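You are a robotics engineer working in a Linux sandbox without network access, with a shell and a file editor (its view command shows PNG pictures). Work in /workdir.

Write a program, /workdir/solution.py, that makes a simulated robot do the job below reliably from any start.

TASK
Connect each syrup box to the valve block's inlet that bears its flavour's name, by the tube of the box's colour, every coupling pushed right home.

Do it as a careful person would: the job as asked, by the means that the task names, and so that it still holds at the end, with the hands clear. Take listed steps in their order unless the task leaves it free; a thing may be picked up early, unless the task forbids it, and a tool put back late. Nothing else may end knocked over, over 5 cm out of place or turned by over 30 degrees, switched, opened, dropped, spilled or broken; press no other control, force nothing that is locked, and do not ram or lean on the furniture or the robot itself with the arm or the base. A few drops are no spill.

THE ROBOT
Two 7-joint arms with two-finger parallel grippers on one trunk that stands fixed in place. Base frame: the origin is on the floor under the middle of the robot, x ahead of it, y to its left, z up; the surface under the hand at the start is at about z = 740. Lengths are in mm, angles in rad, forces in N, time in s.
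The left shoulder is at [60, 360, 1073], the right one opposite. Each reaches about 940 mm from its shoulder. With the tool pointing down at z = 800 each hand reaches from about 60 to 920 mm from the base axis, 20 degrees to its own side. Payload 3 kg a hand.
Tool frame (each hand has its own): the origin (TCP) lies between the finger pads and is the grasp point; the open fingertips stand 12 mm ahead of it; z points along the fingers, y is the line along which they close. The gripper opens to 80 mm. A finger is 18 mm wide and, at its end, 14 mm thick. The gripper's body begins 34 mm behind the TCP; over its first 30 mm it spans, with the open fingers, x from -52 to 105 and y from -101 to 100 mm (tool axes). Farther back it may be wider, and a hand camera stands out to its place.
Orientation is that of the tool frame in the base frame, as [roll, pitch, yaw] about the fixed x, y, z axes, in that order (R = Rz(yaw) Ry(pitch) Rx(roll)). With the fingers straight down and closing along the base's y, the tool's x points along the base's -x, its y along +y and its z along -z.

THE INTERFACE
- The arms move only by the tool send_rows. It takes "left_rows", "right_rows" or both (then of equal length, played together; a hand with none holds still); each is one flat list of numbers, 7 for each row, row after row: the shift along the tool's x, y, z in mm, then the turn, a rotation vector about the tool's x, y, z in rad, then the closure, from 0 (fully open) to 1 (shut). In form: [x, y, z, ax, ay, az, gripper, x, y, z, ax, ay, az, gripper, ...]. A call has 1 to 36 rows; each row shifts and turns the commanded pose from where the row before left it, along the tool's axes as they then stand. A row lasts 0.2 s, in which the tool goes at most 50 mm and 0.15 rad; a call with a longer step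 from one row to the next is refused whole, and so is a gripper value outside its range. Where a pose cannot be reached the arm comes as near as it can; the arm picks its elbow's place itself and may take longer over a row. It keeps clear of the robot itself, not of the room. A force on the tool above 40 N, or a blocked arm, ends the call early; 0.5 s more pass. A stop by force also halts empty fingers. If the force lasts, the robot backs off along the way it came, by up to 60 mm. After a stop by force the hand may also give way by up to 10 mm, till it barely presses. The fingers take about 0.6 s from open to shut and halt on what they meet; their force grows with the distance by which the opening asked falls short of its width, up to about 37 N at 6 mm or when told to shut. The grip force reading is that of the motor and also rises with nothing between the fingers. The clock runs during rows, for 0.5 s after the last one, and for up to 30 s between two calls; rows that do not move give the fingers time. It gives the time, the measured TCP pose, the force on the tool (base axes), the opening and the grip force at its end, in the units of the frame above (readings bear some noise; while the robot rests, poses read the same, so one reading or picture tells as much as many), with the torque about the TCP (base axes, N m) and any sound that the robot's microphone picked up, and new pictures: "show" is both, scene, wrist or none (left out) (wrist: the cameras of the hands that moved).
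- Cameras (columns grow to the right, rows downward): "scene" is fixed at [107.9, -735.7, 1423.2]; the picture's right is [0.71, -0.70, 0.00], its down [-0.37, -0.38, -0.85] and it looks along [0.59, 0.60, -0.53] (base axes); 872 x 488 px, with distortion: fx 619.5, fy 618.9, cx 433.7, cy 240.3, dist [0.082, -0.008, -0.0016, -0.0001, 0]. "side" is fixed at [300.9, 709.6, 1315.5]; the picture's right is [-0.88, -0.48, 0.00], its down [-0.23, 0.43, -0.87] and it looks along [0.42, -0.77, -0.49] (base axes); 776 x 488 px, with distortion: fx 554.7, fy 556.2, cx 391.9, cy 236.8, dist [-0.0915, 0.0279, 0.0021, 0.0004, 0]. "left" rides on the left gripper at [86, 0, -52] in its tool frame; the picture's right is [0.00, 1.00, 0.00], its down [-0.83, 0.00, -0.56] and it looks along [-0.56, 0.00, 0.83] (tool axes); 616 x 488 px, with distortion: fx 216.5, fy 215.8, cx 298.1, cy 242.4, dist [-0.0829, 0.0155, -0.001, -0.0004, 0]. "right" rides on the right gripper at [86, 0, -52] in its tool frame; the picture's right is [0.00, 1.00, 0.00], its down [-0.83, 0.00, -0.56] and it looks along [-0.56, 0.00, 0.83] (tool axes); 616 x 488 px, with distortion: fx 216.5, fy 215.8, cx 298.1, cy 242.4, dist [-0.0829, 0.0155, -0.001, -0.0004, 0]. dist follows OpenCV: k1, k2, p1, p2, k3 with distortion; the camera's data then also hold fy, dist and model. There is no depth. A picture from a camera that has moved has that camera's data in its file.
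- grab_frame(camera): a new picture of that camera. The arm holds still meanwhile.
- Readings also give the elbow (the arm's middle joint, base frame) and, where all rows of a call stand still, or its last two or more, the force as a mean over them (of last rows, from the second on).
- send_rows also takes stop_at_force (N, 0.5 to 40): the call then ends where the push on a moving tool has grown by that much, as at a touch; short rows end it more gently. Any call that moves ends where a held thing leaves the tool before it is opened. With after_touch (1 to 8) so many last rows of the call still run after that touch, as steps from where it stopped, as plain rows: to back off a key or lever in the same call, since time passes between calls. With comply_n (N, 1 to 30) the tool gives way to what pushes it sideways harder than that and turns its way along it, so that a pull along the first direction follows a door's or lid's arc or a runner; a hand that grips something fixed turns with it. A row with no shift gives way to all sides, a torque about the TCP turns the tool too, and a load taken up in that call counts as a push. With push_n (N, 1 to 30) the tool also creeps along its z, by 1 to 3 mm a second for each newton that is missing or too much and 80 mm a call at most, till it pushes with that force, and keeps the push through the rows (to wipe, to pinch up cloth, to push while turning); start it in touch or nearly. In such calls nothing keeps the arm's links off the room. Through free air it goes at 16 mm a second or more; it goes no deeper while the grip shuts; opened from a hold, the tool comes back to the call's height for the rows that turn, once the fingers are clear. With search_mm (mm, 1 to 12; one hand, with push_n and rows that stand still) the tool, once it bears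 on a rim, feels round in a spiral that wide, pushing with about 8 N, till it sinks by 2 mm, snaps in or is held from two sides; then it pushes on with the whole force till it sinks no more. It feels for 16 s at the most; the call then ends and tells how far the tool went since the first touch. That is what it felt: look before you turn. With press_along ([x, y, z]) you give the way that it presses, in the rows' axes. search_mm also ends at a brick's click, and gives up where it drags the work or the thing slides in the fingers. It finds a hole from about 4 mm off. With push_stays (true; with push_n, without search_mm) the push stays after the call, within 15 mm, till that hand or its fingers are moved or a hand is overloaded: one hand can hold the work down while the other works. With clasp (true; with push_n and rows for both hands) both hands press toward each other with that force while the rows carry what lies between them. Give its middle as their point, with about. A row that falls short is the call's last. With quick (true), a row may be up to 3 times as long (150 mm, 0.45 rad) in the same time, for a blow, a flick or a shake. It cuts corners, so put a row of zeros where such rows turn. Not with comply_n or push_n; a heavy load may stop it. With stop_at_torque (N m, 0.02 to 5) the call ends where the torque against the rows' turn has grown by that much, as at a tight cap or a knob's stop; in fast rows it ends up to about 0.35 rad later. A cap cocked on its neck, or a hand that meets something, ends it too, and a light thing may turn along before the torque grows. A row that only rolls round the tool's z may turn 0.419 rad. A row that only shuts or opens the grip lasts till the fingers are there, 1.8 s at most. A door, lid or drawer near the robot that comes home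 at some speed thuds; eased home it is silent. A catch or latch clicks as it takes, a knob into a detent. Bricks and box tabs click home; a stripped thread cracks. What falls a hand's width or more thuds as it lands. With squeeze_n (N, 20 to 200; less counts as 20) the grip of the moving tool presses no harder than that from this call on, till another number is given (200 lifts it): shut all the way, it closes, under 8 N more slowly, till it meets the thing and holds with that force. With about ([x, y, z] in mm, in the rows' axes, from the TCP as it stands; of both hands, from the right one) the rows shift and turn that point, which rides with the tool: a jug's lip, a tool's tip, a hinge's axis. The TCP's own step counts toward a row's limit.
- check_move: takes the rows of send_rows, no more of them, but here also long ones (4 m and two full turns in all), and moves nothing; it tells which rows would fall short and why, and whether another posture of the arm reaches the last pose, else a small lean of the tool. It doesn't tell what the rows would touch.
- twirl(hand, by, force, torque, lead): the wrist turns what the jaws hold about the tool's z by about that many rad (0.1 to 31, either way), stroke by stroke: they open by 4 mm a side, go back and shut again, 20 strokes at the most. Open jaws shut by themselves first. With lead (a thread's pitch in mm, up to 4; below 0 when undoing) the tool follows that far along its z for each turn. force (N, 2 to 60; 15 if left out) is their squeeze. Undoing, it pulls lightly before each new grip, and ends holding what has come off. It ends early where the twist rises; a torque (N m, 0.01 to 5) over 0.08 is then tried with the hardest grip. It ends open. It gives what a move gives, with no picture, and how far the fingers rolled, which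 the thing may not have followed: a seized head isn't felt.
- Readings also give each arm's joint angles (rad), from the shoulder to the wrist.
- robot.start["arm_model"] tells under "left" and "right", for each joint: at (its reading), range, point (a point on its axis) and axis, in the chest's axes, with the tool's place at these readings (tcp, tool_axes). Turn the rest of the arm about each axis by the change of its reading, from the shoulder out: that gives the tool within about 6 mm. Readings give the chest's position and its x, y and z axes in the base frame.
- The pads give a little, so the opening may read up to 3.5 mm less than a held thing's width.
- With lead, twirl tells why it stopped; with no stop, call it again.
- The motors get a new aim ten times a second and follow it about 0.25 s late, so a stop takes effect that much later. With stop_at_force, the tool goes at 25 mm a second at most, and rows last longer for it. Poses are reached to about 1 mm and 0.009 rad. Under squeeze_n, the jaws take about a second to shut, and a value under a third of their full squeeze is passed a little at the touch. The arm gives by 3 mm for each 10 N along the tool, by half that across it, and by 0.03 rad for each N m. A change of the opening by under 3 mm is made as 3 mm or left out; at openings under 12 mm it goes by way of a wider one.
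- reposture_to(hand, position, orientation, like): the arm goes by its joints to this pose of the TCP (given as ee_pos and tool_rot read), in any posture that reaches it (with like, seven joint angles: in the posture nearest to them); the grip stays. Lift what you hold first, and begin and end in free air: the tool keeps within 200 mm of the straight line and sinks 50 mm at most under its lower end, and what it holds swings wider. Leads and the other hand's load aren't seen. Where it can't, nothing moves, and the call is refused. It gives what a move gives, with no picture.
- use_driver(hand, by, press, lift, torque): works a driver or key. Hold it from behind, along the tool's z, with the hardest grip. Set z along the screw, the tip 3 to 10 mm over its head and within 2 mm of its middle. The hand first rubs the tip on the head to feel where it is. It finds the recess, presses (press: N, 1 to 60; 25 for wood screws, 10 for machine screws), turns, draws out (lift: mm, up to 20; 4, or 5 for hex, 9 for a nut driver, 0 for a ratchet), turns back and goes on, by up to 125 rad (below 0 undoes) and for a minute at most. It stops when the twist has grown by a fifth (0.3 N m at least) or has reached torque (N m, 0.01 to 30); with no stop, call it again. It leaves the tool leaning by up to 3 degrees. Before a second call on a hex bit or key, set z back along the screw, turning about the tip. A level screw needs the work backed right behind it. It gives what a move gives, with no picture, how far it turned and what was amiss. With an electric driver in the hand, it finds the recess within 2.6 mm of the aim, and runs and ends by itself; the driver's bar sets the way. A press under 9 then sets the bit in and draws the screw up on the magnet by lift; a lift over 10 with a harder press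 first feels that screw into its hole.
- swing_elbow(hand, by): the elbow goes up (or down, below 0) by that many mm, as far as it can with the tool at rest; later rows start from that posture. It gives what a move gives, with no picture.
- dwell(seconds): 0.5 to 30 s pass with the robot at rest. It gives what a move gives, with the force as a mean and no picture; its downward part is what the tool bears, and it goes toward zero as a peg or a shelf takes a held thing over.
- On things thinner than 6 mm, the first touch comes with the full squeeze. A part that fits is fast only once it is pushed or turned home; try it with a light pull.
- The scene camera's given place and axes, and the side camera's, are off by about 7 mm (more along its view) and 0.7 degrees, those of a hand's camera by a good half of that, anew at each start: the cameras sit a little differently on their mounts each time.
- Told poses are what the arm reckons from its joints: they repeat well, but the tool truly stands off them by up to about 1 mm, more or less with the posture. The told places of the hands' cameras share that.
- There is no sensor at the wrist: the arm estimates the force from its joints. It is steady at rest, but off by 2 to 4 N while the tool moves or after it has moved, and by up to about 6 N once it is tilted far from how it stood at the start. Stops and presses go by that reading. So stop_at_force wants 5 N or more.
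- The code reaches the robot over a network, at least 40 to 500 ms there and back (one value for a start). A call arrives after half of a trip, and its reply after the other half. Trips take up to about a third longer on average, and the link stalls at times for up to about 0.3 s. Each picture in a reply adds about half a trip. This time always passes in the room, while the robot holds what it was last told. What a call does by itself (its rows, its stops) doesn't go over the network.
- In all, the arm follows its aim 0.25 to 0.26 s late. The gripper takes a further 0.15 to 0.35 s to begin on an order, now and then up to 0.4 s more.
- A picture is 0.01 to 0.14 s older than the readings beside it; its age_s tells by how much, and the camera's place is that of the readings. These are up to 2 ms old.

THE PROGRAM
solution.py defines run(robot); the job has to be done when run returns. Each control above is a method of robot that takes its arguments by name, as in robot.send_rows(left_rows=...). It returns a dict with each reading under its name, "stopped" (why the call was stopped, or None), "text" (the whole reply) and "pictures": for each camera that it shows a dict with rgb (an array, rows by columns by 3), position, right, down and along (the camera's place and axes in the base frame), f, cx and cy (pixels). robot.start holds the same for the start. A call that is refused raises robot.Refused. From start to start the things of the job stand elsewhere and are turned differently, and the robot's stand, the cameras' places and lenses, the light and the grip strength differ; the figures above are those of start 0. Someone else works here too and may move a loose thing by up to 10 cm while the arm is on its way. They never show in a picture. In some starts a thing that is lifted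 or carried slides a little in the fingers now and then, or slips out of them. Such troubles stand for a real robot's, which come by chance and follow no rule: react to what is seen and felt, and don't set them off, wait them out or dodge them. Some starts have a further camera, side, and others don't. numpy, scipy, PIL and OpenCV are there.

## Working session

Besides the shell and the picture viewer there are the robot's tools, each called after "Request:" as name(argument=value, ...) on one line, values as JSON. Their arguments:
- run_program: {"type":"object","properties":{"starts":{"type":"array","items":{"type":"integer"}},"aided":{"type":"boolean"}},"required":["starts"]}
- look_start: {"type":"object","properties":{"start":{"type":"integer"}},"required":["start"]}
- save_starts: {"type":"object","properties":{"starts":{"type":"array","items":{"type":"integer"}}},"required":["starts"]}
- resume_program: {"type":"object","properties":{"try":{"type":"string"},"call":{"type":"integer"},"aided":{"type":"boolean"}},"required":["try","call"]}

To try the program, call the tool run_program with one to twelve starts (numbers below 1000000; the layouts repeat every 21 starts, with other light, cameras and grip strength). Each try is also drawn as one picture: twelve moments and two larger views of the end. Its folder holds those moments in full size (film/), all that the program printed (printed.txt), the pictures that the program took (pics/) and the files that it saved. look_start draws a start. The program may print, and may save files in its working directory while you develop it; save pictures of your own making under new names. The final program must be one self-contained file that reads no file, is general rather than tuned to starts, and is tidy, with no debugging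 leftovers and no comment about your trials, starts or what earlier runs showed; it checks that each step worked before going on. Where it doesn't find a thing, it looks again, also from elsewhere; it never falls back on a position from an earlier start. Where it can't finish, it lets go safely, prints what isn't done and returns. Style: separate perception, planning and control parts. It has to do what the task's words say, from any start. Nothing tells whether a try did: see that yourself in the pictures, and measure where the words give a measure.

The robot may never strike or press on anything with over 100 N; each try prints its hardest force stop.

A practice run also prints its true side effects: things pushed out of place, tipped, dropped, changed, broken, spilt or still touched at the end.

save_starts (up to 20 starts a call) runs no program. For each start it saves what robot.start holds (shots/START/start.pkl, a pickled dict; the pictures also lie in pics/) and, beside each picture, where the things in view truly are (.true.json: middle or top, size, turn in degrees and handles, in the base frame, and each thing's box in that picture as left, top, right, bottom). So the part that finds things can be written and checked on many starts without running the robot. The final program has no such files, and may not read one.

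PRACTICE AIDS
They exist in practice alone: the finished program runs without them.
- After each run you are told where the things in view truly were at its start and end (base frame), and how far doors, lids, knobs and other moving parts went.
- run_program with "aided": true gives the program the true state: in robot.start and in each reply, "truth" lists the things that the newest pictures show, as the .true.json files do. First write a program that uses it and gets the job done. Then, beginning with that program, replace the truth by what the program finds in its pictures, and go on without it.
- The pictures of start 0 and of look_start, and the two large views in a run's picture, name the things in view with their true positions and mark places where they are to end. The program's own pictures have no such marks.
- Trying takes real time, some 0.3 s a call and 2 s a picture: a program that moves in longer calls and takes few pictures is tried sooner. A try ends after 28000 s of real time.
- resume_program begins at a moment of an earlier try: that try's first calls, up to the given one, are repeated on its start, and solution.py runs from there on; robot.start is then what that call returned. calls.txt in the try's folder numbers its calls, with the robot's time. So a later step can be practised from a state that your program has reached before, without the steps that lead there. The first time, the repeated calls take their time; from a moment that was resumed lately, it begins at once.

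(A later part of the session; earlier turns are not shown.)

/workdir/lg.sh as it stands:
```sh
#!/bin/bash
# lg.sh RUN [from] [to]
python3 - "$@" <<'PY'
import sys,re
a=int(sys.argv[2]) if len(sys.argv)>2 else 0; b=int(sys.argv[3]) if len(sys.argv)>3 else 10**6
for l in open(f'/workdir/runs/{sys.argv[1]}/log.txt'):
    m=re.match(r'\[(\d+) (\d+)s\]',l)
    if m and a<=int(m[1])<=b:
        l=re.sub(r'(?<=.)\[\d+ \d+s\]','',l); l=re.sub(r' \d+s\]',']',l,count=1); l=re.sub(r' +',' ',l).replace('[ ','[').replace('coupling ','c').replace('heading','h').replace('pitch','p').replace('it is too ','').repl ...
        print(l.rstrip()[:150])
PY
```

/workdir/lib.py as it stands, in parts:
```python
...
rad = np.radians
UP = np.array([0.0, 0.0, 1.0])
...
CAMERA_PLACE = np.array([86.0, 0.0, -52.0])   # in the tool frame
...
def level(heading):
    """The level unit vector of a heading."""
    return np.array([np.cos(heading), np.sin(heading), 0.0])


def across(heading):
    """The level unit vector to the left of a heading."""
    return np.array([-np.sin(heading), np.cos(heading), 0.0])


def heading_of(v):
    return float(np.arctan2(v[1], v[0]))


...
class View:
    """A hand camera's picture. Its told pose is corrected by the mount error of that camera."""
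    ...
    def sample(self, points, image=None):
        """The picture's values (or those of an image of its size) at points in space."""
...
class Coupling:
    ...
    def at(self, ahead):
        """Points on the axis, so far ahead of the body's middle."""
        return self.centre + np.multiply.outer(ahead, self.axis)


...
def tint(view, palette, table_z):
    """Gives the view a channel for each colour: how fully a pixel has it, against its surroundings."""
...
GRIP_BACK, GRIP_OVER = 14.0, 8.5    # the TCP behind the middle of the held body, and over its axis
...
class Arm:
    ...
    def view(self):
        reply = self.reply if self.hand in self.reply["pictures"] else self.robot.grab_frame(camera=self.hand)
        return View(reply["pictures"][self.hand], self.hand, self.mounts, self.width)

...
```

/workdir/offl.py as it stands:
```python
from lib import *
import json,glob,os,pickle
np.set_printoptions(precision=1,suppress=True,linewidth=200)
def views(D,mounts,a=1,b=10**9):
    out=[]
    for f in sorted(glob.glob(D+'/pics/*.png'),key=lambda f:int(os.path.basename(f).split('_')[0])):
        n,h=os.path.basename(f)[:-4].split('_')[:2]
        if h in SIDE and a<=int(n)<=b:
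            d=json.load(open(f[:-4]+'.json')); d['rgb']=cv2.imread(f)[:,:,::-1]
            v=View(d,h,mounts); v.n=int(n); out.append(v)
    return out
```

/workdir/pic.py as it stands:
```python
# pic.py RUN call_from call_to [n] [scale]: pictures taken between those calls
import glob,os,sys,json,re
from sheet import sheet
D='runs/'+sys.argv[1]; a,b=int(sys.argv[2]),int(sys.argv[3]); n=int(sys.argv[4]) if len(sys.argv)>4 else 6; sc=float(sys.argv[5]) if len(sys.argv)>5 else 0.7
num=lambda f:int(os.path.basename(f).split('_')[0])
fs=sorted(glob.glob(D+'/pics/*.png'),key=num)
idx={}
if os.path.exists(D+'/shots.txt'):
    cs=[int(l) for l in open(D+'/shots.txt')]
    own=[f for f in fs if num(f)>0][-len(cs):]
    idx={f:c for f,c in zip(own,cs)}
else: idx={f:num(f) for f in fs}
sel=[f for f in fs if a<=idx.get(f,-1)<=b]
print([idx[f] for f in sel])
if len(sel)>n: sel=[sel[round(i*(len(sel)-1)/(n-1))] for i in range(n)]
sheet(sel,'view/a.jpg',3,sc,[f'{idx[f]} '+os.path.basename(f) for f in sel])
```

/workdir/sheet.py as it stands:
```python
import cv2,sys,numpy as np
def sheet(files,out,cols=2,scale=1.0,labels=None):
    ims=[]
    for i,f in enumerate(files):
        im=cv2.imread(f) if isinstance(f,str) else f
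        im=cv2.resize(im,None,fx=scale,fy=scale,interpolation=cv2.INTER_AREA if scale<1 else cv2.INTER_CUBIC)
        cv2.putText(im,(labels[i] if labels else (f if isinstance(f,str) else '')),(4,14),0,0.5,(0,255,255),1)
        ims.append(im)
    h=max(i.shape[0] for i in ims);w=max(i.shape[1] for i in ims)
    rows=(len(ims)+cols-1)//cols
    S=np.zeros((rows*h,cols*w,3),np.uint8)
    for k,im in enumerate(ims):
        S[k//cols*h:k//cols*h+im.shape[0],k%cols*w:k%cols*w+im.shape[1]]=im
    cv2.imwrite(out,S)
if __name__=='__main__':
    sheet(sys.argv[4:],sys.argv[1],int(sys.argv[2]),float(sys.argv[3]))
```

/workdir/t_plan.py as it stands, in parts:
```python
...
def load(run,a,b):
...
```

View /workdir/runs/037_start124/film.png

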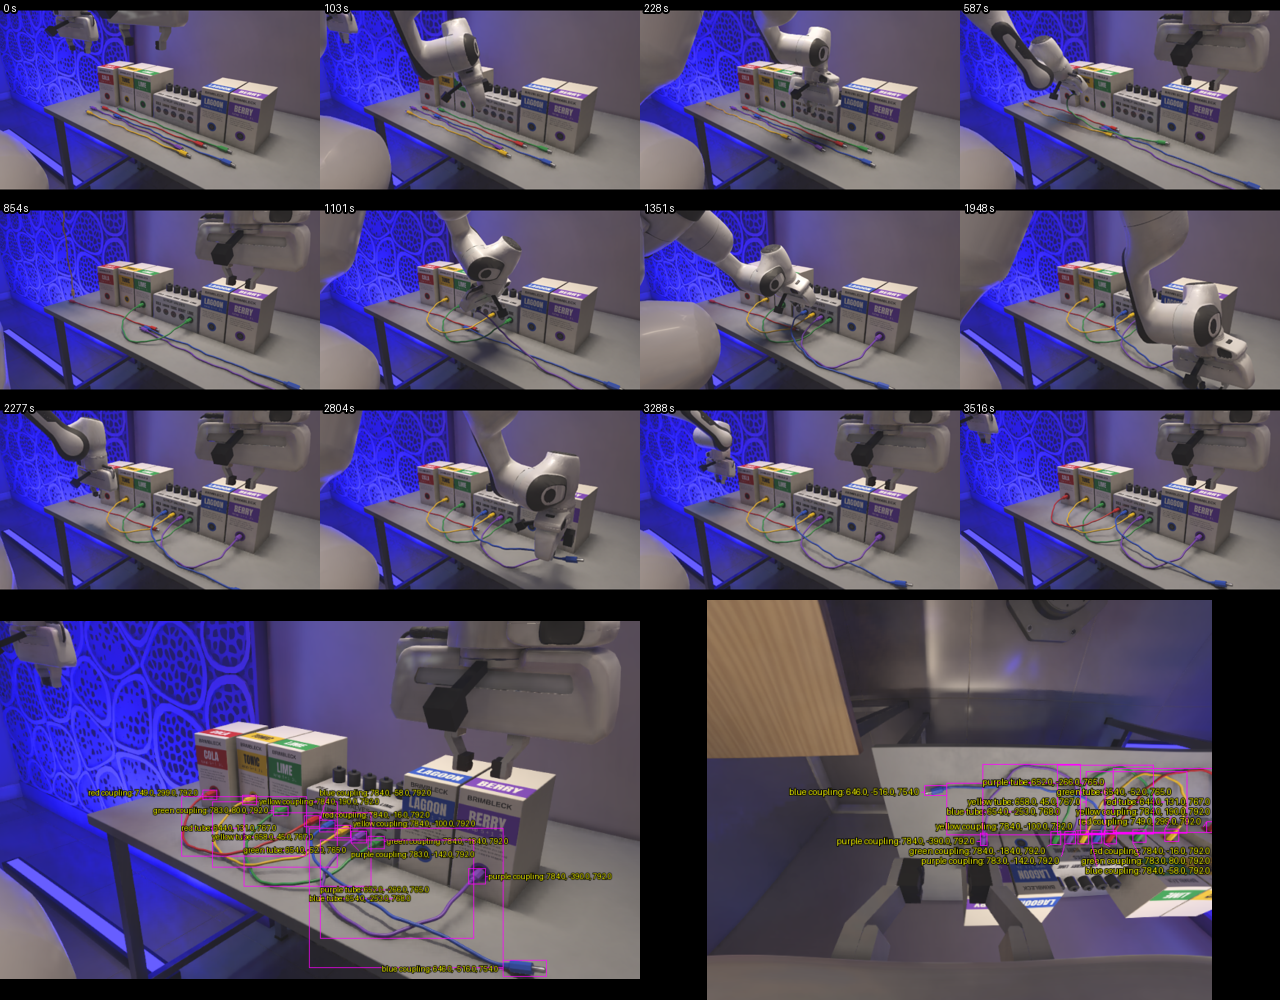

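```bash
cd /workdir; python3 pic.py 037_start124 524 590 12 0.85; grep -h "nose points up" runs/0[23]*/log.txt | wc -l; grep -c "nose points up" runs/0[23]*/log.txt | grep -v ":0" | tr '\n' ' '; echo; grep -H "False$" runs/03*/log.txt | grep found | cut -c1-220
```

```text
[524, 525, 527, 533, 551, 574, 575, 576, 577, 578, 580, 581, 582, 583, 584, 586, 587, 588, 590]
36
runs/027_start22/log.txt:1 runs/033_start9/log.txt:1 runs/037_start124/log.txt:34 
runs/030_start63/log.txt:[425 1286s]     found 6.7 off [ 0.   4.8 -4.9] 7.0/-8 7.3/-9 7.4/-7 8.2/-11 8.7/-12 9.3/-14 10.1/-13 11.3/-13 13.2/-13 15.5/-11 False
runs/030_start63/log.txt:[434 1322s]     found 24.1 off [-0.  -7.5  1.1] False
runs/030_start67/log.txt:[385 1045s]     found 5.0 off [-0.  -5.8  2.2] 5.1/-10 5.1/-7 5.1/-8 False
runs/030_start67/log.txt:[402 1097s]     found 9.3 off [ 0.   4.  -3.7] 10.1/-11 10.7/-10 11.9/-10 13.6/-14 15.0/-13 16.5/-14 18.3/-15 False
runs/033_start61/log.txt:[609 1588s]     found 4.9 off [ 0.  -3.6  0.6] 5.1/-5 5.7/-7 6.1/-8 False
runs/033_start61/log.txt:[618 1611s]     found 5.0 off [ 0.  -2.8 -0.3] 5.4/-6 5.7/-9 5.8/-7 False
runs/033_start61/log.txt:[660 1746s]     found 4.9 off [ 0.  -3.6  2.8] 5.4/-6 5.8/-10 5.8/-8 False
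runs/033_start61/log.txt:[672 1773s]     found 5.1 off [ 0.  -4.3  1.8] 5.6/-7 6.0/-7 6.1/-7 False
runs/033_start61/log.txt:[713 1898s]     found -0.2 off [ 0.  -3.   0.1] False
runs/033_start61/log.txt:[723 1928s]     found 4.5 off [ 0.  -2.2  4.2] 4.8/-5 5.2/-7 5.5/-6 False
runs/034_start17/log.txt:[986 2502s]     found 10.7 off [ 0.  -2.1 -1.4] 11.0/-9 11.7/-13 12.1/-12 12.9/-16 13.6/-15 14.0/-18 14.4/-16 15.7/-20 16.2/-19 False
runs/035_start26/log.txt:[532 1601s]     found 9.5 off [ 0.  -0.9 -1.8] 9.7/-9 10.1/-14 10.6/-14 11.0/-15 11.3/-16 11.6/-16 12.1/-18 12.6/-20 False
runs/037_start108/log.txt:[560 1410s]     found 7.7 off [  0.    0.1 -10.7] 7.6/-5 8.1/-10 8.5/-9 9.2/-11 10.6/-9 11.7/-12 12.2/-15 12.4/-17 12.5/-17 12.7/-19 False
runs/037_start115/log.txt:[425 1114s]     found 5.3 off [  0.    2.3 -10.9] 5.8/-9 6.2/-7 7.6/-5 10.4/-4 10.7/-12 11.5/-16 11.9/-15 12.3/-15 12.7/-17 False
runs/037_start115/log.txt:[525 1407s]     found 5.2 off [-0.  -4.7  3.4] 6.9/-7 7.1/-10 7.2/-8 7.7/-13 8.1/-12 8.8/-13 9.9/-14 10.7/-12 12.0/-16 False
runs/037_start115/log.txt:[540 1457s]     found 19.6 off [-0.  -3.9 -4.2] 20.0/-12 20.5/-13 21.0/-10 22.4/-11 24.4/-14 False
runs/037_start124/log.txt:[550 1438s]     found 5.8 off [ 0.  -3.3 -5.2] 6.3/-10 6.4/-8 6.6/-10 6.9/-8 8.1/-10 10.1/-7 12.2/-12 13.5/-14 False
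runs/037_start124/log.txt:[565 1487s]     found 15.9 off [ 0.  -4.  -3.2] 16.2/-9 17.8/-10 18.9/-10 21.4/-9 23.6/-8 False
runs/037_start124/log.txt:[1261 3173s]     found 8.1 off [ 0.  -5.8 -2.8] 8.2/-6 9.2/-8 10.4/-6 12.5/-8 15.2/-4 19.3/-5 False
runs/037_start124/log.txt:[1271 3208s]     found 23.6 off [0.  3.2 3.9] False
```

View /workdir/view/a.jpg

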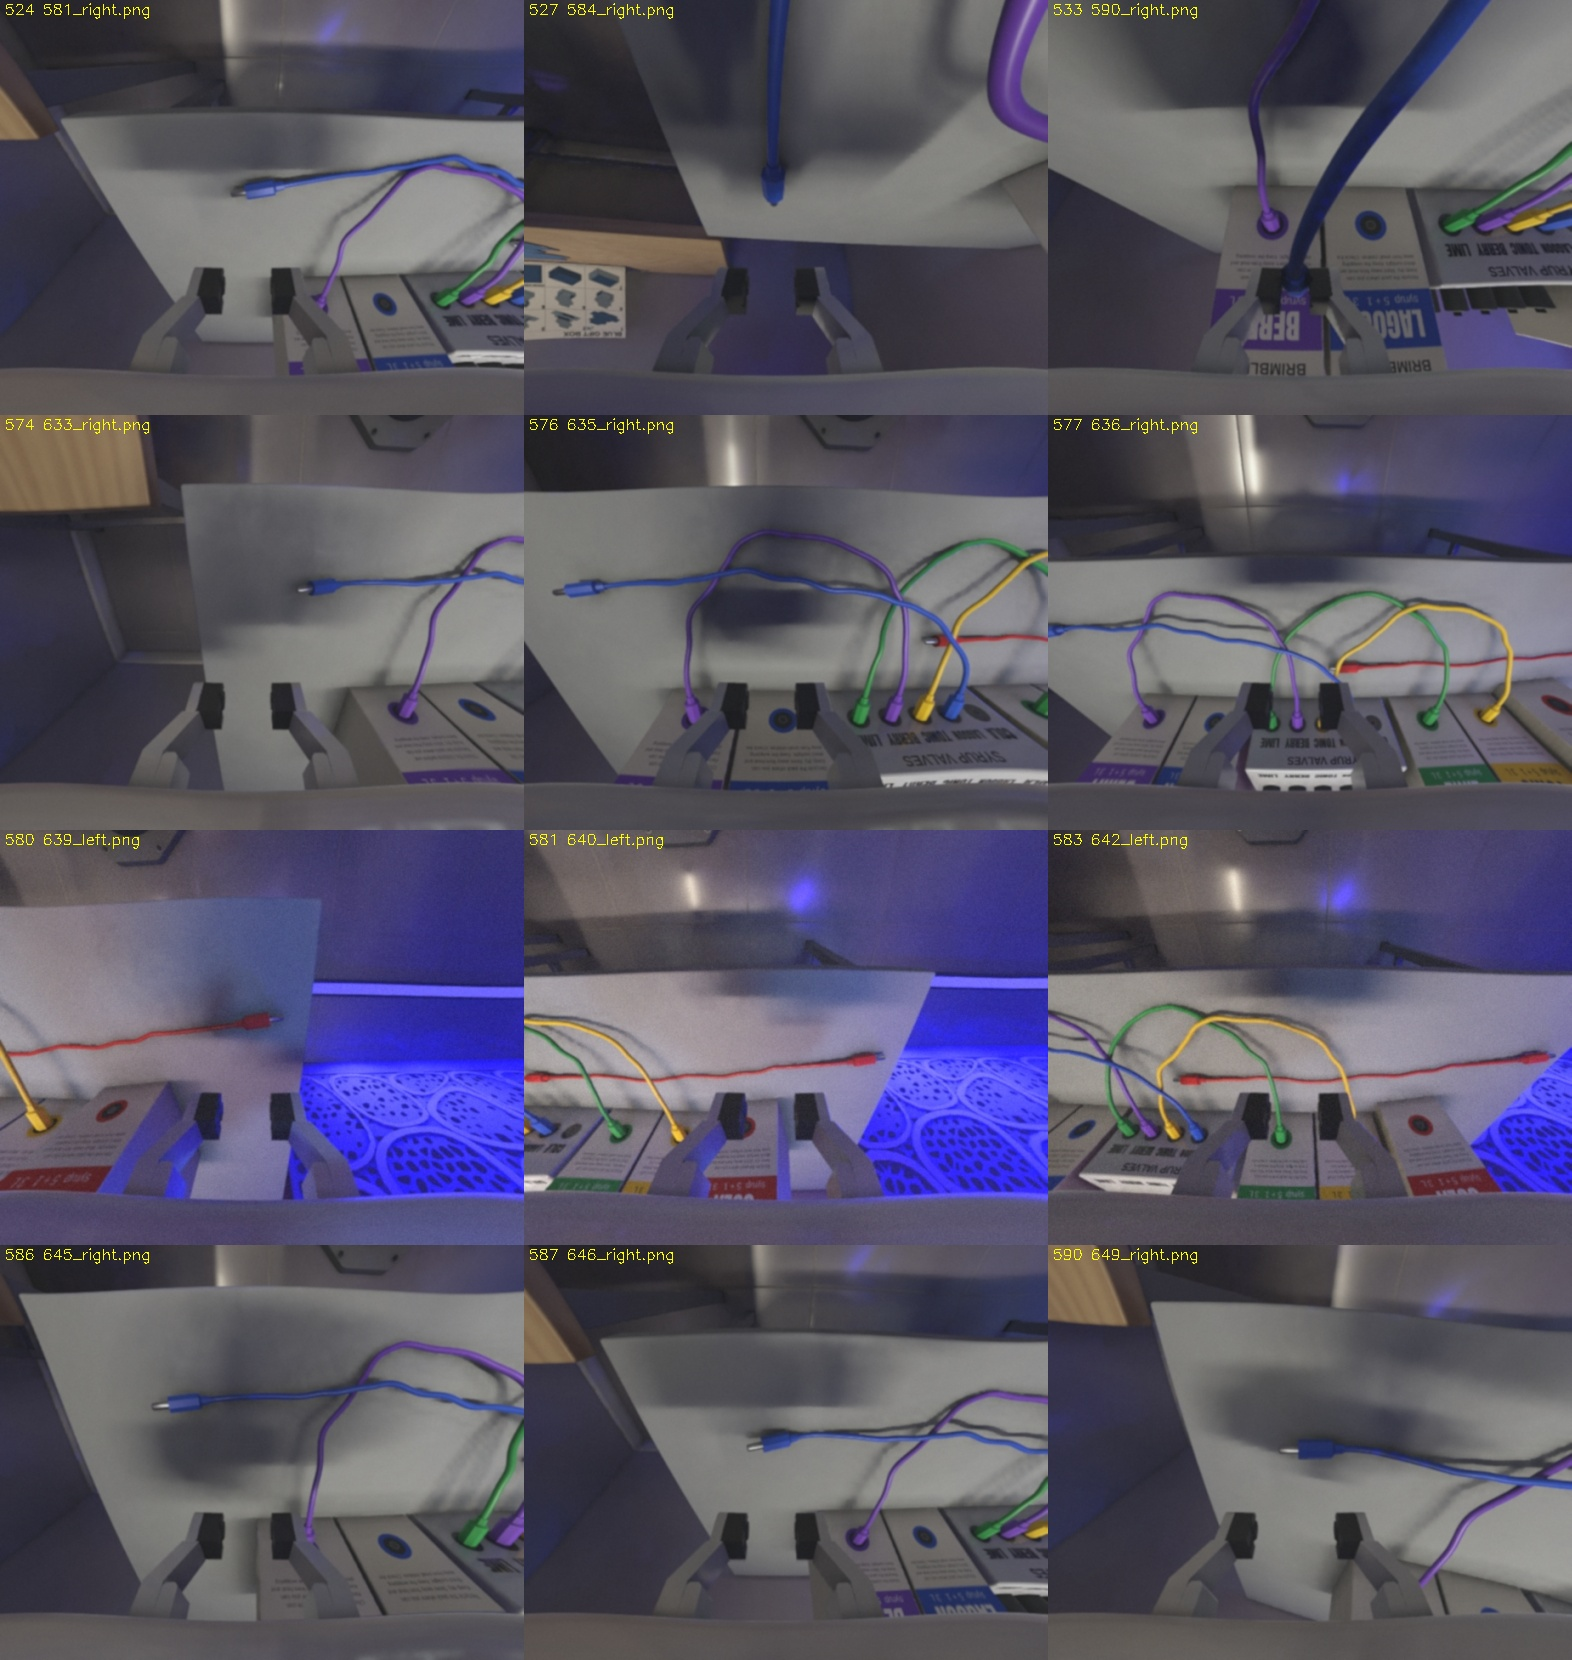

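```bash
cd /workdir; cat > t_plugs.py <<'E'
import re,glob,sys,numpy as np
rows=[]
for f in sorted(glob.glob('runs/03[0-9]*/log.txt')+glob.glob('runs/04*/log.txt')):
    if f.split('/')[1][:3]<(sys.argv[1] if len(sys.argv)>1 else '030'): continue
    prev=''
    for l in open(f):
        m=re.search(r'found (\S+) off \[(.*?)\]',l)
        if m:
            l2=re.sub(r'\[\d+ \d+s\]','',l)
            off=[float(x) for x in m[2].split()]
            steps=re.findall(r'(-?[\d.]+)/(-?\d+)(!?)',l2)
            rows.append((f.split('/')[1],int(l[1:].split()[0]),float(m[1]),off[1],off[2],len(steps),l.strip().endswith('True'),'port off' in prev,l2.strip()))
        if 'rolls' not in l: prev=l
if __name__=='__main__':
    A=np.array([r[2:8] for r in rows],float)
    print(len(A),'fails',(A[:,4]==0).sum())
    for name,sel in (('box',A[:,5]==1),('inlet',A[:,5]==0)):
        B=A[sel]; print(name,len(B),'found hist',np.histogram(B[:,0],[-5,2,4,6,8,10,12,14,16,30])[0],'fail',np.histogram(B[B[:,4]==0,0],[-5,2,4,6,8,10,12,14,16,30])[0])
        print(' off y',np.percentile(B[:,1],[1,5,25,50,75,95,99]).round(1),'z',np.percentile(B[:,2],[1,5,25,50,75,95,99]).round(1))
    for r in rows:
        if r[2]<9 and r[6]: print(r[0],r[1],'B' if r[7] else 'I',r[8][:150])
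E
python3 t_plugs.py 033 | cut -c1-190 | head -90
```

```text
481 fails 16
box 247 found hist [  1   0   6   1  41 172  22   2   2] fail [1 0 6 0 1 1 0 1 2]
 off y [-4.  -1.9 -0.6 -0.2  0.1  0.8  2. ] z [-3.  -1.  -0.4  0.   0.3  1.1  3.2]
inlet 234 found hist [  0   0   2   1  49 171  11   0   0] fail [0 0 2 1 1 0 0 0 0]
 off y [-1.4 -1.1 -0.5 -0.1  0.2  1.   2.1] z [-7.4 -1.9 -0.4  0.2  0.4  1.   2.3]
033_start35 613 I found 8.3 off [-0.   0.7 -9.8] 8.6/-5 11.3/-0 12.4/-11 12.7/-12 13.1/-14 13.5/-14 14.0/-17 14.4/-17 14.8/-19 15.3/-20 19.2/-9! 19.2/-12 19.1/0 True
033_start61 450 B found 8.6 off [ 0.  -1.3 -0.3] 8.8/-5 9.2/-11 9.5/-10 10.0/-11 13.2/-5! 13.3/-10 13.3/-1 True
033_start9 616 B found 8.0 off [ 0.1 -0.9  0.8] 8.1/-7 8.3/-7 8.5/-9 9.0/-9 9.4/-14 9.7/-14 10.2/-15 10.7/-15 11.2/-19 11.5/-17 15.3/-9! 15.3/-9 15.3/-4 True
034_start100 387 B found 7.2 off [0.  0.  0.9] 10.1/-1 12.1/-5 13.4/-12 14.8/-10 17.5/-6! 17.5/-11 17.5/-0 True
034_start12 938 I found 8.3 off [-0.  -0.4 -0.7] 8.5/-4 9.2/-9 9.9/-10 10.4/-11 13.6/-6! 13.7/-10 13.6/-2 True
034_start97 535 B found 8.6 off [-0.3 -1.6  1.4] 9.0/-5 9.9/-12 11.5/-7 13.9/-5! 13.9/-10 13.9/-1 True
035_start54 637 B found 8.8 off [-0.   0.2 -0.4] 9.2/-4 10.2/-9 10.9/-12 12.0/-11 15.1/-9! 15.1/-8 15.1/-4 True
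035_start56 519 B found 8.6 off [-0.   0.8 -0.1] 9.1/-7 9.7/-9 10.5/-9 14.1/-4! 14.1/-8 14.1/-4 True
035_start57 474 B found 8.8 off [ 0.  -1.   0.3] 9.1/-5 10.0/-10 10.5/-10 13.9/-6! 14.3/-10 14.4/-3 True
035_start57 634 B found 8.2 off [-0.2 -1.2  0. ] 8.7/-6 8.8/-6 9.4/-10 9.7/-11 12.5/-6! 12.8/-9 12.8/-1 True
037_start118 455 B found 8.0 off [-0.3 -1.4 -0.3] 8.6/-6 8.9/-9 9.1/-9 9.6/-11 11.5/-7 13.8/-6! 13.9/-11 13.8/-2 True
```

```bash
cd /workdir; cat > t_inhand.py <<'E'
import glob,os,sys,cv2,numpy as np,re
from t_plugs import rows
def pics(run):
    D='runs/'+run; num=lambda f:int(os.path.basename(f).split('_')[0])
    fs=sorted(glob.glob(D+'/pics/*.png'),key=num); cs=[int(l) for l in open(D+'/shots.txt')]
    own=[f for f in fs if num(f)>0][-len(cs):]
    return list(zip(cs,own))
sel=[r for r in rows if r[7] and r[0][:3]=='037' and (not r[6] or r[0] in('037_start124','037_start115'))]
out=[]
for r in sel:
    c,f=[(c,f) for c,f in pics(r[0]) if c<r[1] and 'scene' not in f][-1]
    im=cv2.imread(f)[270:400,235:365]; im=cv2.resize(np.clip(im*1.8,0,255).astype(np.uint8),None,fx=2.4,fy=2.4,interpolation=cv2.INTER_CUBIC)
    cv2.putText(im,f'{r[0][9:]} {c} {r[2]} {r[3]},{r[4]} {r[6]}',(3,14),0,0.5,(0,255,255),1); out.append(im)
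while len(out)%5: out.append(out[0]*0)
cv2.imwrite('view/a.jpg',np.vstack([np.hstack(out[i:i+5]) for i in range(0,len(out),5)]))
E
python3 t_inhand.py 037 ; python3 - <<'E'
import sys; sys.path.insert(0,'/workdir')
import pickle,glob,lib,numpy as np
np.set_printoptions(precision=1,suppress=True)
for run in ('037_start124','037_start115','037_start108'):
    f=sorted(glob.glob(f'/workdir/runs/{run}/state*.pkl'),key=lambda f:int(f.split('state')[-1][:-4]))[-1]
    s=pickle.load(open(f,'rb'))['scene']; print(run,[(t.box.centre,round(np.degrees(t.box.heading),1)) for t in s.tubes],[t.inlet.centre for t in s.tubes])
E
./lg.sh 037_start115 405 580 | grep -v "rolls\|saved\|peek"; ./lg.sh 037_start108 535 585 | grep -v "rolls\|saved\|peek"
```

```text
037_start124 [(array([760.5, 299.9, 792.2]), np.float64(8.0)), (array([794.7, 189.6, 792.1]), np.float64(0.0)), (array([794.7,  79.5, 792.1]), np.float64(0.0)), (array([ 794.4, -280.6,  792.2]), np.float64(0.0)), (array([ 794.3, -390.5,  792.2]), np.float64(0.0))] [array([794.5, -16.5, 792.1]), array([ 794.5, -100.5,  792.1]), array([ 794.5, -184.5,  792.2]), array([794.5, -58.5, 792.1]), array([ 794.5, -142.5,  792.2])]
037_start115 [(array([795.6, 350.5, 792.5]), np.float64(0.5)), (array([795.6, 240.5, 792.4]), np.float64(0.0)), (array([795.6, 130.4, 792.4]), np.float64(0.0)), (array([ 795.3, -229.7,  792.4]), np.float64(0.0)), (array([ 814.1, -343.7,  792.3]), np.float64(-5.5))] [array([795.5,  34.3, 792.4]), array([795.4, -49.7, 792.3]), array([ 795.4, -133.8,  792.3]), array([795.4,  -7.7, 792.4]), array([795.3, -91.7, 792.4])]
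037_start108 [(array([789.8, 356.8, 791.6]), np.float64(15.5)), (array([795. , 240.5, 791.6]), np.float64(0.0)), (array([794.9, 130.5, 791.6]), np.float64(0.0)), (array([ 794.7, -229.6,  791.7]), np.float64(0.0)), (array([ 794.6, -339.4,  791.8]), np.float64(0.0))] [array([794.9,  34.3, 791.6]), array([794.8, -49.7, 791.6]), array([ 794.8, -133.7,  791.6]), array([794.8,  -7.7, 791.6]), array([794.8, -91.6, 791.7])]
[425] found 5.3 off [0 2.3 -10.9] 5.8/-9 6.2/-7 7.6/-5 10.4/-4 10.7/-12 11.5/-16 11.9/-15 12.3/-15 12.7/-17 False
[426] port off by [array([0.7, 0.1, 0 ])]
[438] found 11.6 off [0 0.1 -1.4] 12.3/-7 13.4/-11 16.4/-6! 16.4/-8 16.4/-3 True
[446] c1 at [633.6 372.8 748.4], h 73 p 0: None
[454] grip [-0.4 0.1 0.2] [0.1 0.3 1.8] 14.9
[456] port off by []
[457] port off by []
[458] port off by []
[459] port off by [array([0.6, 0.4, 0 ])]
[472] found 10.8 off [0 -0.9 0.1] 11.4/-10 12.2/-9 14.8/-9 16.5/-9! 16.5/-9 16.5/-4 True
[485] scan 0~:724,-12/699,530 3~:681,-486/634,53 4~:729,-525/673,14
[485] == tube 3
[488] c3 at [681.6 -488.6 748.4], h -87 p 0: None
[495] grip [-0.3 0.3 0.3] [1.5 1.6 1 ] 14.9
[525] found 5.2 off [-0 -4.7 3.4] 6.9/-7 7.1/-10 7.2/-8 7.7/-13 8.1/-12 8.8/-13 9.9/-14 10.7/-12 12.0/-16 False
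[526] port off by [array([0.4, 0 , 0 ])]
[540] found 19.6 off [-0 -3.9 -4.2] 20.0/-12 20.5/-13 21.0/-10 22.4/-11 24.4/-14 False
[540] Looking again, since the cdid not snap into the port.
[560] scan 0~:724,-15/700,527 3~:634,-489/648,41 4~:729,-522/673,14
[560] == tube 3
[564] c3 at [633.3 -492.7 748.4], h -94 p 0: None
[569] grip [0.3 -0.6 -0.1] [-0.8 0.3 2 ] 15.4
[560] found 7.7 off [0 0.1 -10.7] 7.6/-5 8.1/-10 8.5/-9 9.2/-11 10.6/-9 11.7/-12 12.2/-15 12.4/-17 12.5/-17 12.7/-19 False
[561] port off by [array([1.9, -0.7, 0 ])]
[578] found 12.5 off [-0 -0 -1.7] 12.7/-9 13.1/-13 13.5/-15 13.9/-15 14.3/-15 14.7/-19 15.1/-18 18.8/-11! 18.8/-8 18.8/-2 True
[584] c0 at [629.5 459.7 749.8], h 74 p 2: None
```

View /workdir/view/a.jpg

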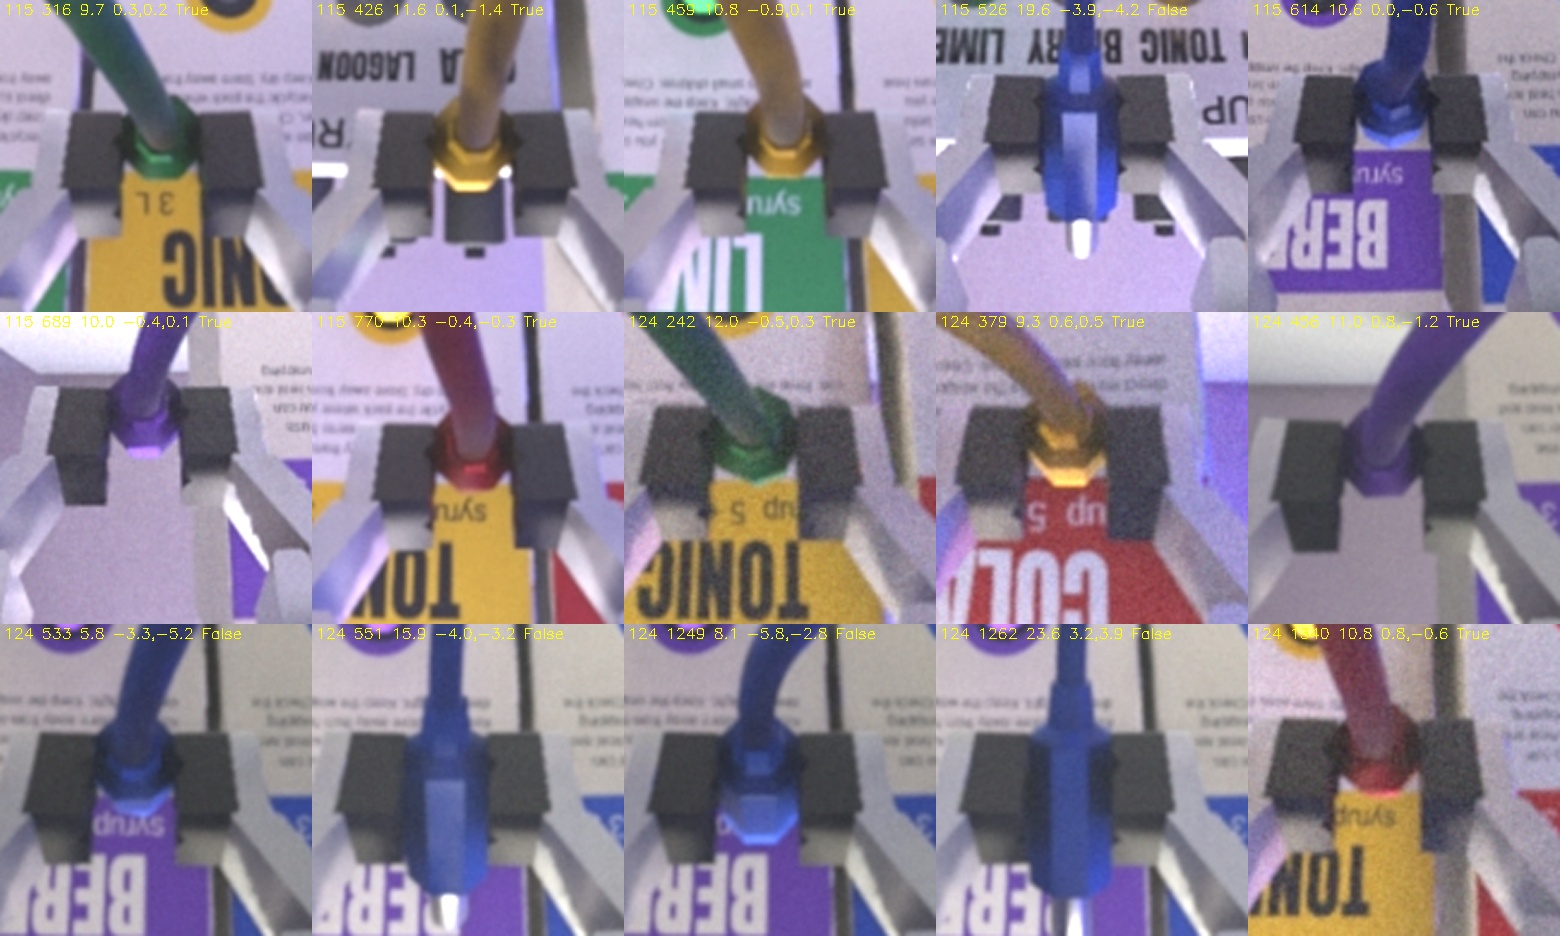

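```bash
cd /workdir; grep -n "def chroma" -A8 src/*.py; cat > t_pitch.py <<'E'
from offl import *
import sys,re
sys.argv=[sys.argv[0],'033']
from t_plugs import rows
def pics(run):
    D='runs/'+run; num=lambda f:int(os.path.basename(f).split('_')[0])
    fs=sorted(glob.glob(D+'/pics/*.png'),key=num); cs=[int(l) for l in open(D+'/shots.txt')]
    own=[f for f in fs if num(f)>0][-len(cs):]
    return list(zip(cs,own))
def tool_of(v):
    p,A=v.told; M=np.array([[0,1,0],[-0.83,0,-0.56],[-0.56,0,0.83]]).T; M/=np.linalg.norm(M,axis=0)
    R=A@M.T; return p-R@CAMERA_PLACE,R
def held_pitch(view,c):
    pitches=rad(np.arange(-10.0,50.0,0.5))
    side=across(c.heading); 
    ax=np.cos(pitches+c.pitch)[:,None]*level(c.heading)+np.sin(pitches+c.pitch)[:,None]*UP
    up=np.cross(ax,side)
    rim=c.at(-11.0)+26*ax
    shown=np.max([view.sample(rim+h*up+a*side,view.tints[c.colour]) for a,h in ((-5,5.9),(0,7.7),(5,5.9))],axis=0)
    return pitches[0]+rad(0.5)*np.minimum.accumulate(np.minimum(shown*1.0,1)).sum(),shown
out=[];cache={}
for r in rows:
    if not r[7] or r[0][:3]<'035': continue
    run=r[0]
    if run not in cache:
        st=pickle.load(open(sorted(glob.glob(f'runs/{run}/state*.pkl'))[0],'rb'))
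        cols=[(int(m[1]),int(m[2])) for l in open(f'runs/{run}/log.txt') if (m:=re.match(r'\[(\d+) \d+s\] == tube (\d)',l))]
        cache={run:(st,pics(run),cols)}
    st,ps,cols=cache[run]; s=st['scene']
    c,f=[(c,f) for c,f in ps if c<r[1] and 'scene' not in f][-1]
    col=[k for n,k in cols if n<c][-1]
    d=json.load(open(f[:-4]+'.json')); d['rgb']=cv2.imread(f)[:,:,::-1]
    v=View(d,f[:-4].split('_')[-1],st['mounts']); tint(v,s.palette,s.table_z)
    p,R=tool_of(v); h=heading_of(R[:,1])-np.pi/2
    cp=Coupling(col,p+GRIP_BACK*level(h)-GRIP_OVER*UP,h)
    th,sh=held_pitch(v,cp)
    out.append((np.degrees(th),r[4],r[6],col,run,c))
    if abs(np.degrees(th))>4 or not r[6] or abs(r[4])>1.5: print(run,c,col,'pitch %.1f'%np.degrees(th),'off',r[3],r[4],r[6],flush=True)
A=np.array([o[:4] for o in out],float); ok=A[:,2]==1
print(len(A),np.percentile(A[ok,0],[2,10,25,50,75,90,98]))
for k in range(5): print(k,np.percentile(A[ok&(A[:,3]==k),0],[10,50,90]))
pickle.dump(out,open('pitch.pkl','wb'))
E
time python3 t_pitch.py
```

```text
src/d_labels.py:6:def chroma(rgb):
src/d_labels.py-7-    """Colour without brightness, as a complex number whose angle is the hue."""
src/d_labels.py-8-    red, green, blue = np.moveaxis(np.log(rgb + 12.0), -1, 0)
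src/d_labels.py-9-    return (red - green) / np.sqrt(2) + 1j * (red + green - 2 * blue) / np.sqrt(6)
src/d_labels.py-10-
src/d_labels.py-11-
src/d_labels.py-12-def box_colour(views, port):
src/d_labels.py-13-    """The colour of the ring round a box's port, against the box's white."""
src/d_labels.py-14-    nearest = sorted((view for view, _ in sightings(views, port)), key=lambda view: view.distance(port.centre))
035_start26 400 1 pitch 5.5 off -0.4 -0.2 True
035_start27 571 3 pitch 4.9 off 0.1 -0.3 True
035_start33 471 1 pitch 4.5 off -0.9 -1.4 True
035_start57 388 1 pitch 4.3 off -0.8 -0.2 True
037_start105 334 1 pitch 4.8 off 0.3 -0.2 True
037_start108 561 0 pitch 6.7 off -0.0 -1.7 True
037_start108 670 3 pitch 5.7 off 1.0 1.2 True
037_start110 251 2 pitch 4.1 off -0.1 -0.6 True
037_start111 410 4 pitch -0.1 off -1.2 2.5 True
037_start114 404 4 pitch 2.7 off -1.9 2.0 True
037_start115 426 1 pitch 8.2 off 0.1 -1.4 True
037_start115 526 3 pitch 46.9 off -3.9 -4.2 False
037_start116 490 1 pitch -0.8 off 1.2 2.9 True
037_start116 642 0 pitch 4.5 off -0.0 0.5 True
037_start118 366 1 pitch 4.7 off -0.5 0.4 True
037_start118 440 4 pitch 6.0 off -1.4 -0.3 True
037_start118 517 3 pitch 4.3 off -0.8 0.3 True
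037_start121 545 3 pitch 4.2 off -0.2 -0.6 True
037_start124 533 3 pitch 6.7 off -3.3 -5.2 False
037_start124 551 3 pitch 48.6 off -4.0 -3.2 False
037_start124 1249 3 pitch 21.2 off -5.8 -2.8 False
037_start124 1262 3 pitch 50.0 off 3.2 3.9 False
127 [-1.3 -0.3  0.9  1.7  2.7  4.2  5.9]
0 [1.  2.4 3.5]
1 [1.  2.3 4.7]
2 [-1.3  0.6  2.1]
3 [-0.4  1.5  4.3]
4 [-0.1  2.1  3.3]
real	0m12.919s
user	0m11.469s
sys	0m0.863s
```

```bash
cd /workdir; for r in runs/03[4-7]_*/log.txt; do grep -B3 -A1 "STOP" $r | grep -v "^--" | sed "s|^|$(echo $r | cut -d/ -f2 | sed 's/start//') |" ; done | grep -v "037_124" | sed -E 's/ [0-9]+s\]/]/; s/ +/ /g' | cut -c1-140; python3 - <<'E'
import re,glob,numpy as np,collections
res=collections.defaultdict(list)
for f in sorted(glob.glob('/workdir/runs/03[4-7]_*/log.txt')):
    if '037_start124' in f: continue
    L=open(f).read().split('\n')
    for i,l in enumerate(L):
        m=re.search(r'moving it to .* by \[\s*(\S+)\s+(\S+?)\s*\]',l)
        if m:
            stop='STOP' in L[i+1]; g=L[i+1+stop]
            k=re.search(r'grip.*?\[([-\d. ]+)\].*?\[([-\d. ]+)\].*?([\d.]+)$',re.sub(r'\[\d+ \d+s\]','',g))
            if k: res[(abs(abs(float(m[1]))-90),float(m[2]))].append((float(k[1].split()[2]),float(k[2].split()[2]),float(k[3]),stop))
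for k,v in sorted(res.items()):
    v=np.array(v); print(k,len(v),'stops',int(v[:,3].sum()),'bad width',int(((v[:,2]<26)|(v[:,2]>39)).sum()),'dz',np.percentile(v[:,0],[10,50,90]).round(1),'Fz',np.percentile(v[:,1],[10,50,90]).round(1))
E
```

```text
034_17 [746] == shift 1 1 15 None -1
034_17 [751] coupling 1 at [606.1 -43.1 748.7], heading 97 pitch 0: there is no room for the fingers
034_17 [752] moving it to [655. 30.] by [-90. 0.]
034_17 [758] STOP stopped in row 1 (right hand): the force on the tool passed its limit at 40 N (the readings are from after the
034_17 [758] grip [0.7 1.3 1.8] [-1.2 -1.3 10.2] 0.0
035_39 [299] grip [ 0.1 0.2 -1.3] [-0.7 1.4 -0.9] 5.2
035_39 [309] coupling 2 at [ 685.9 -388.2 749.3], heading -81 pitch 0: there is no room for the fingers
035_39 [310] moving it to [ 678. -418.] by [90. 0.]
035_39 [315] STOP stopped in row 1 (right hand): the held thing left the tool; the commanded pose is now the measured one
035_39 [315] grip [ 0.1 1.2 -1.4] [-0.8 1.8 -1.1] 28.1
035_54 [36] == shift 4 -1 515 None -1
035_54 [41] coupling 4 at [ 631.4 -255.1 748.3], heading -105 pitch 0: there is no room for the fingers
035_54 [44] moving it to [ 663. -530.] by [90. 0.]
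035_54 [50] STOP stopped in row 1 (right hand): the held thing left the tool; the commanded pose is now the measured one
035_54 [50] grip [ 0.2 0.3 -0.8] [0.5 2. 2.9] 28.1
035_56 [130] == shift 0 1 490 None 1
035_56 [134] holding 3
035_56 [135] moving it to [ 706. -545.] by [90. 0.]
035_56 [142] STOP stopped in row 1 (right hand): the force on the tool passed its limit at 40 N (the readings are from after the
035_56 [142] grip [ 0.9 -0. -0.9] [-1.7 -0.3 5.7] 28.8
035_57 [275] saved
035_57 [283] coupling 2 at [ 732.6 -171.2 748.2], heading -39 pitch 0: there is no room for the fingers
035_57 [284] moving it to [ 620. -234.] by [90. 30.]
035_57 [291] STOP stopped in row 1 (right hand): the held thing left the tool; the commanded pose is now the measured one
035_57 [291] grip [0.5 0. 0.9] [-3.3 0.7 6. ] 28.1
037_108 [95] == shift 3 -1 514 None -1
037_108 [99] coupling 3 at [ 719.1 -361.8 747.7], heading -87 pitch 0: it is too near the row
037_108 [102] moving it to [ 719. -529.] by [90. 0.]
037_108 [106] STOP stopped in row 1 (right hand): the force on the tool passed its limit at 40 N (the readings are from after the
037_108 [106] grip [ 0.1 -0.3 -1.3] [-1. -0.7 -1.4] 28.2
037_115 [185] == shift 3 1 2 [598. 644.] 1
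037_115 [188] coupling 3 at [687.7 11.2 748.4], heading 87 pitch 0: there is no room for the fingers
037_115 [189] moving it to [639. 11.] by [-90. 0.]
037_115 [194] STOP stopped in row 1 (left hand): the force on the tool passed its limit at 40 N (the readings are from after the 
037_115 [194] grip [ 0.5 0.9 -1.4] [-0.9 -1.7 3.2] 0.0
037_117 [99] == shift 0 1 493 None 1
037_117 [103] coupling 0 at [721.4 355.7 748.4], heading 81 pitch 0: it is too near the row
037_117 [106] moving it to [665. 523.] by [-90. 10.]
037_117 [111] STOP stopped in row 1 (left hand): the force on the tool passed its limit at 40 N (the readings are from after the 
037_117 [111] grip [ 0.7 -0.1 -1. ] [-0.2 1.9 4.9] 40.9
(0.0, 0.0) 277 stops 6 bad width 2 dz [-1.8 -1.3 -0.7] Fz [0.3 2.3 4.4]
(0.0, 10.0) 25 stops 1 bad width 1 dz [-1.6 -1.  -0.5] Fz [1.  2.5 5. ]
(0.0, 20.0) 16 stops 0 bad width 0 dz [-1.4 -1.1 -0.2] Fz [1.  2.8 5.2]
(0.0, 26.0) 27 stops 0 bad width 0 dz [-1.6 -1.  -0.4] Fz [-0.3  1.9  3.9]
(0.0, 30.0) 11 stops 1 bad width 0 dz [-1.5 -1.3  0. ] Fz [2.2 2.9 3.5]
(0.0, 33.0) 1 stops 0 bad width 0 dz [1.5 1.5 1.5] Fz [5. 5. 5.]
(7.0, 26.0) 1 stops 0 bad width 0 dz [-0.7 -0.7 -0.7] Fz [3.3 3.3 3.3]
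(7.0, 30.0) 3 stops 0 bad width 1 dz [-1.1  0.5  0.6] Fz [-0.1  0.5  5.9]
(7.0, 33.0) 4 stops 0 bad width 1 dz [-0.5  2.   3.1] Fz [2.7 6.2 7.9]
(14.0, 26.0) 3 stops 0 bad width 3 dz [0.5 0.7 0.9] Fz [5.2 6.8 8.2]
(14.0, 30.0) 1 stops 0 bad width 1 dz [2.5 2.5 2.5] Fz [6. 6. 6.]
(21.0, 26.0) 7 stops 0 bad width 7 dz [0.6 1.6 2.6] Fz [4.6 6.9 9.6]
```

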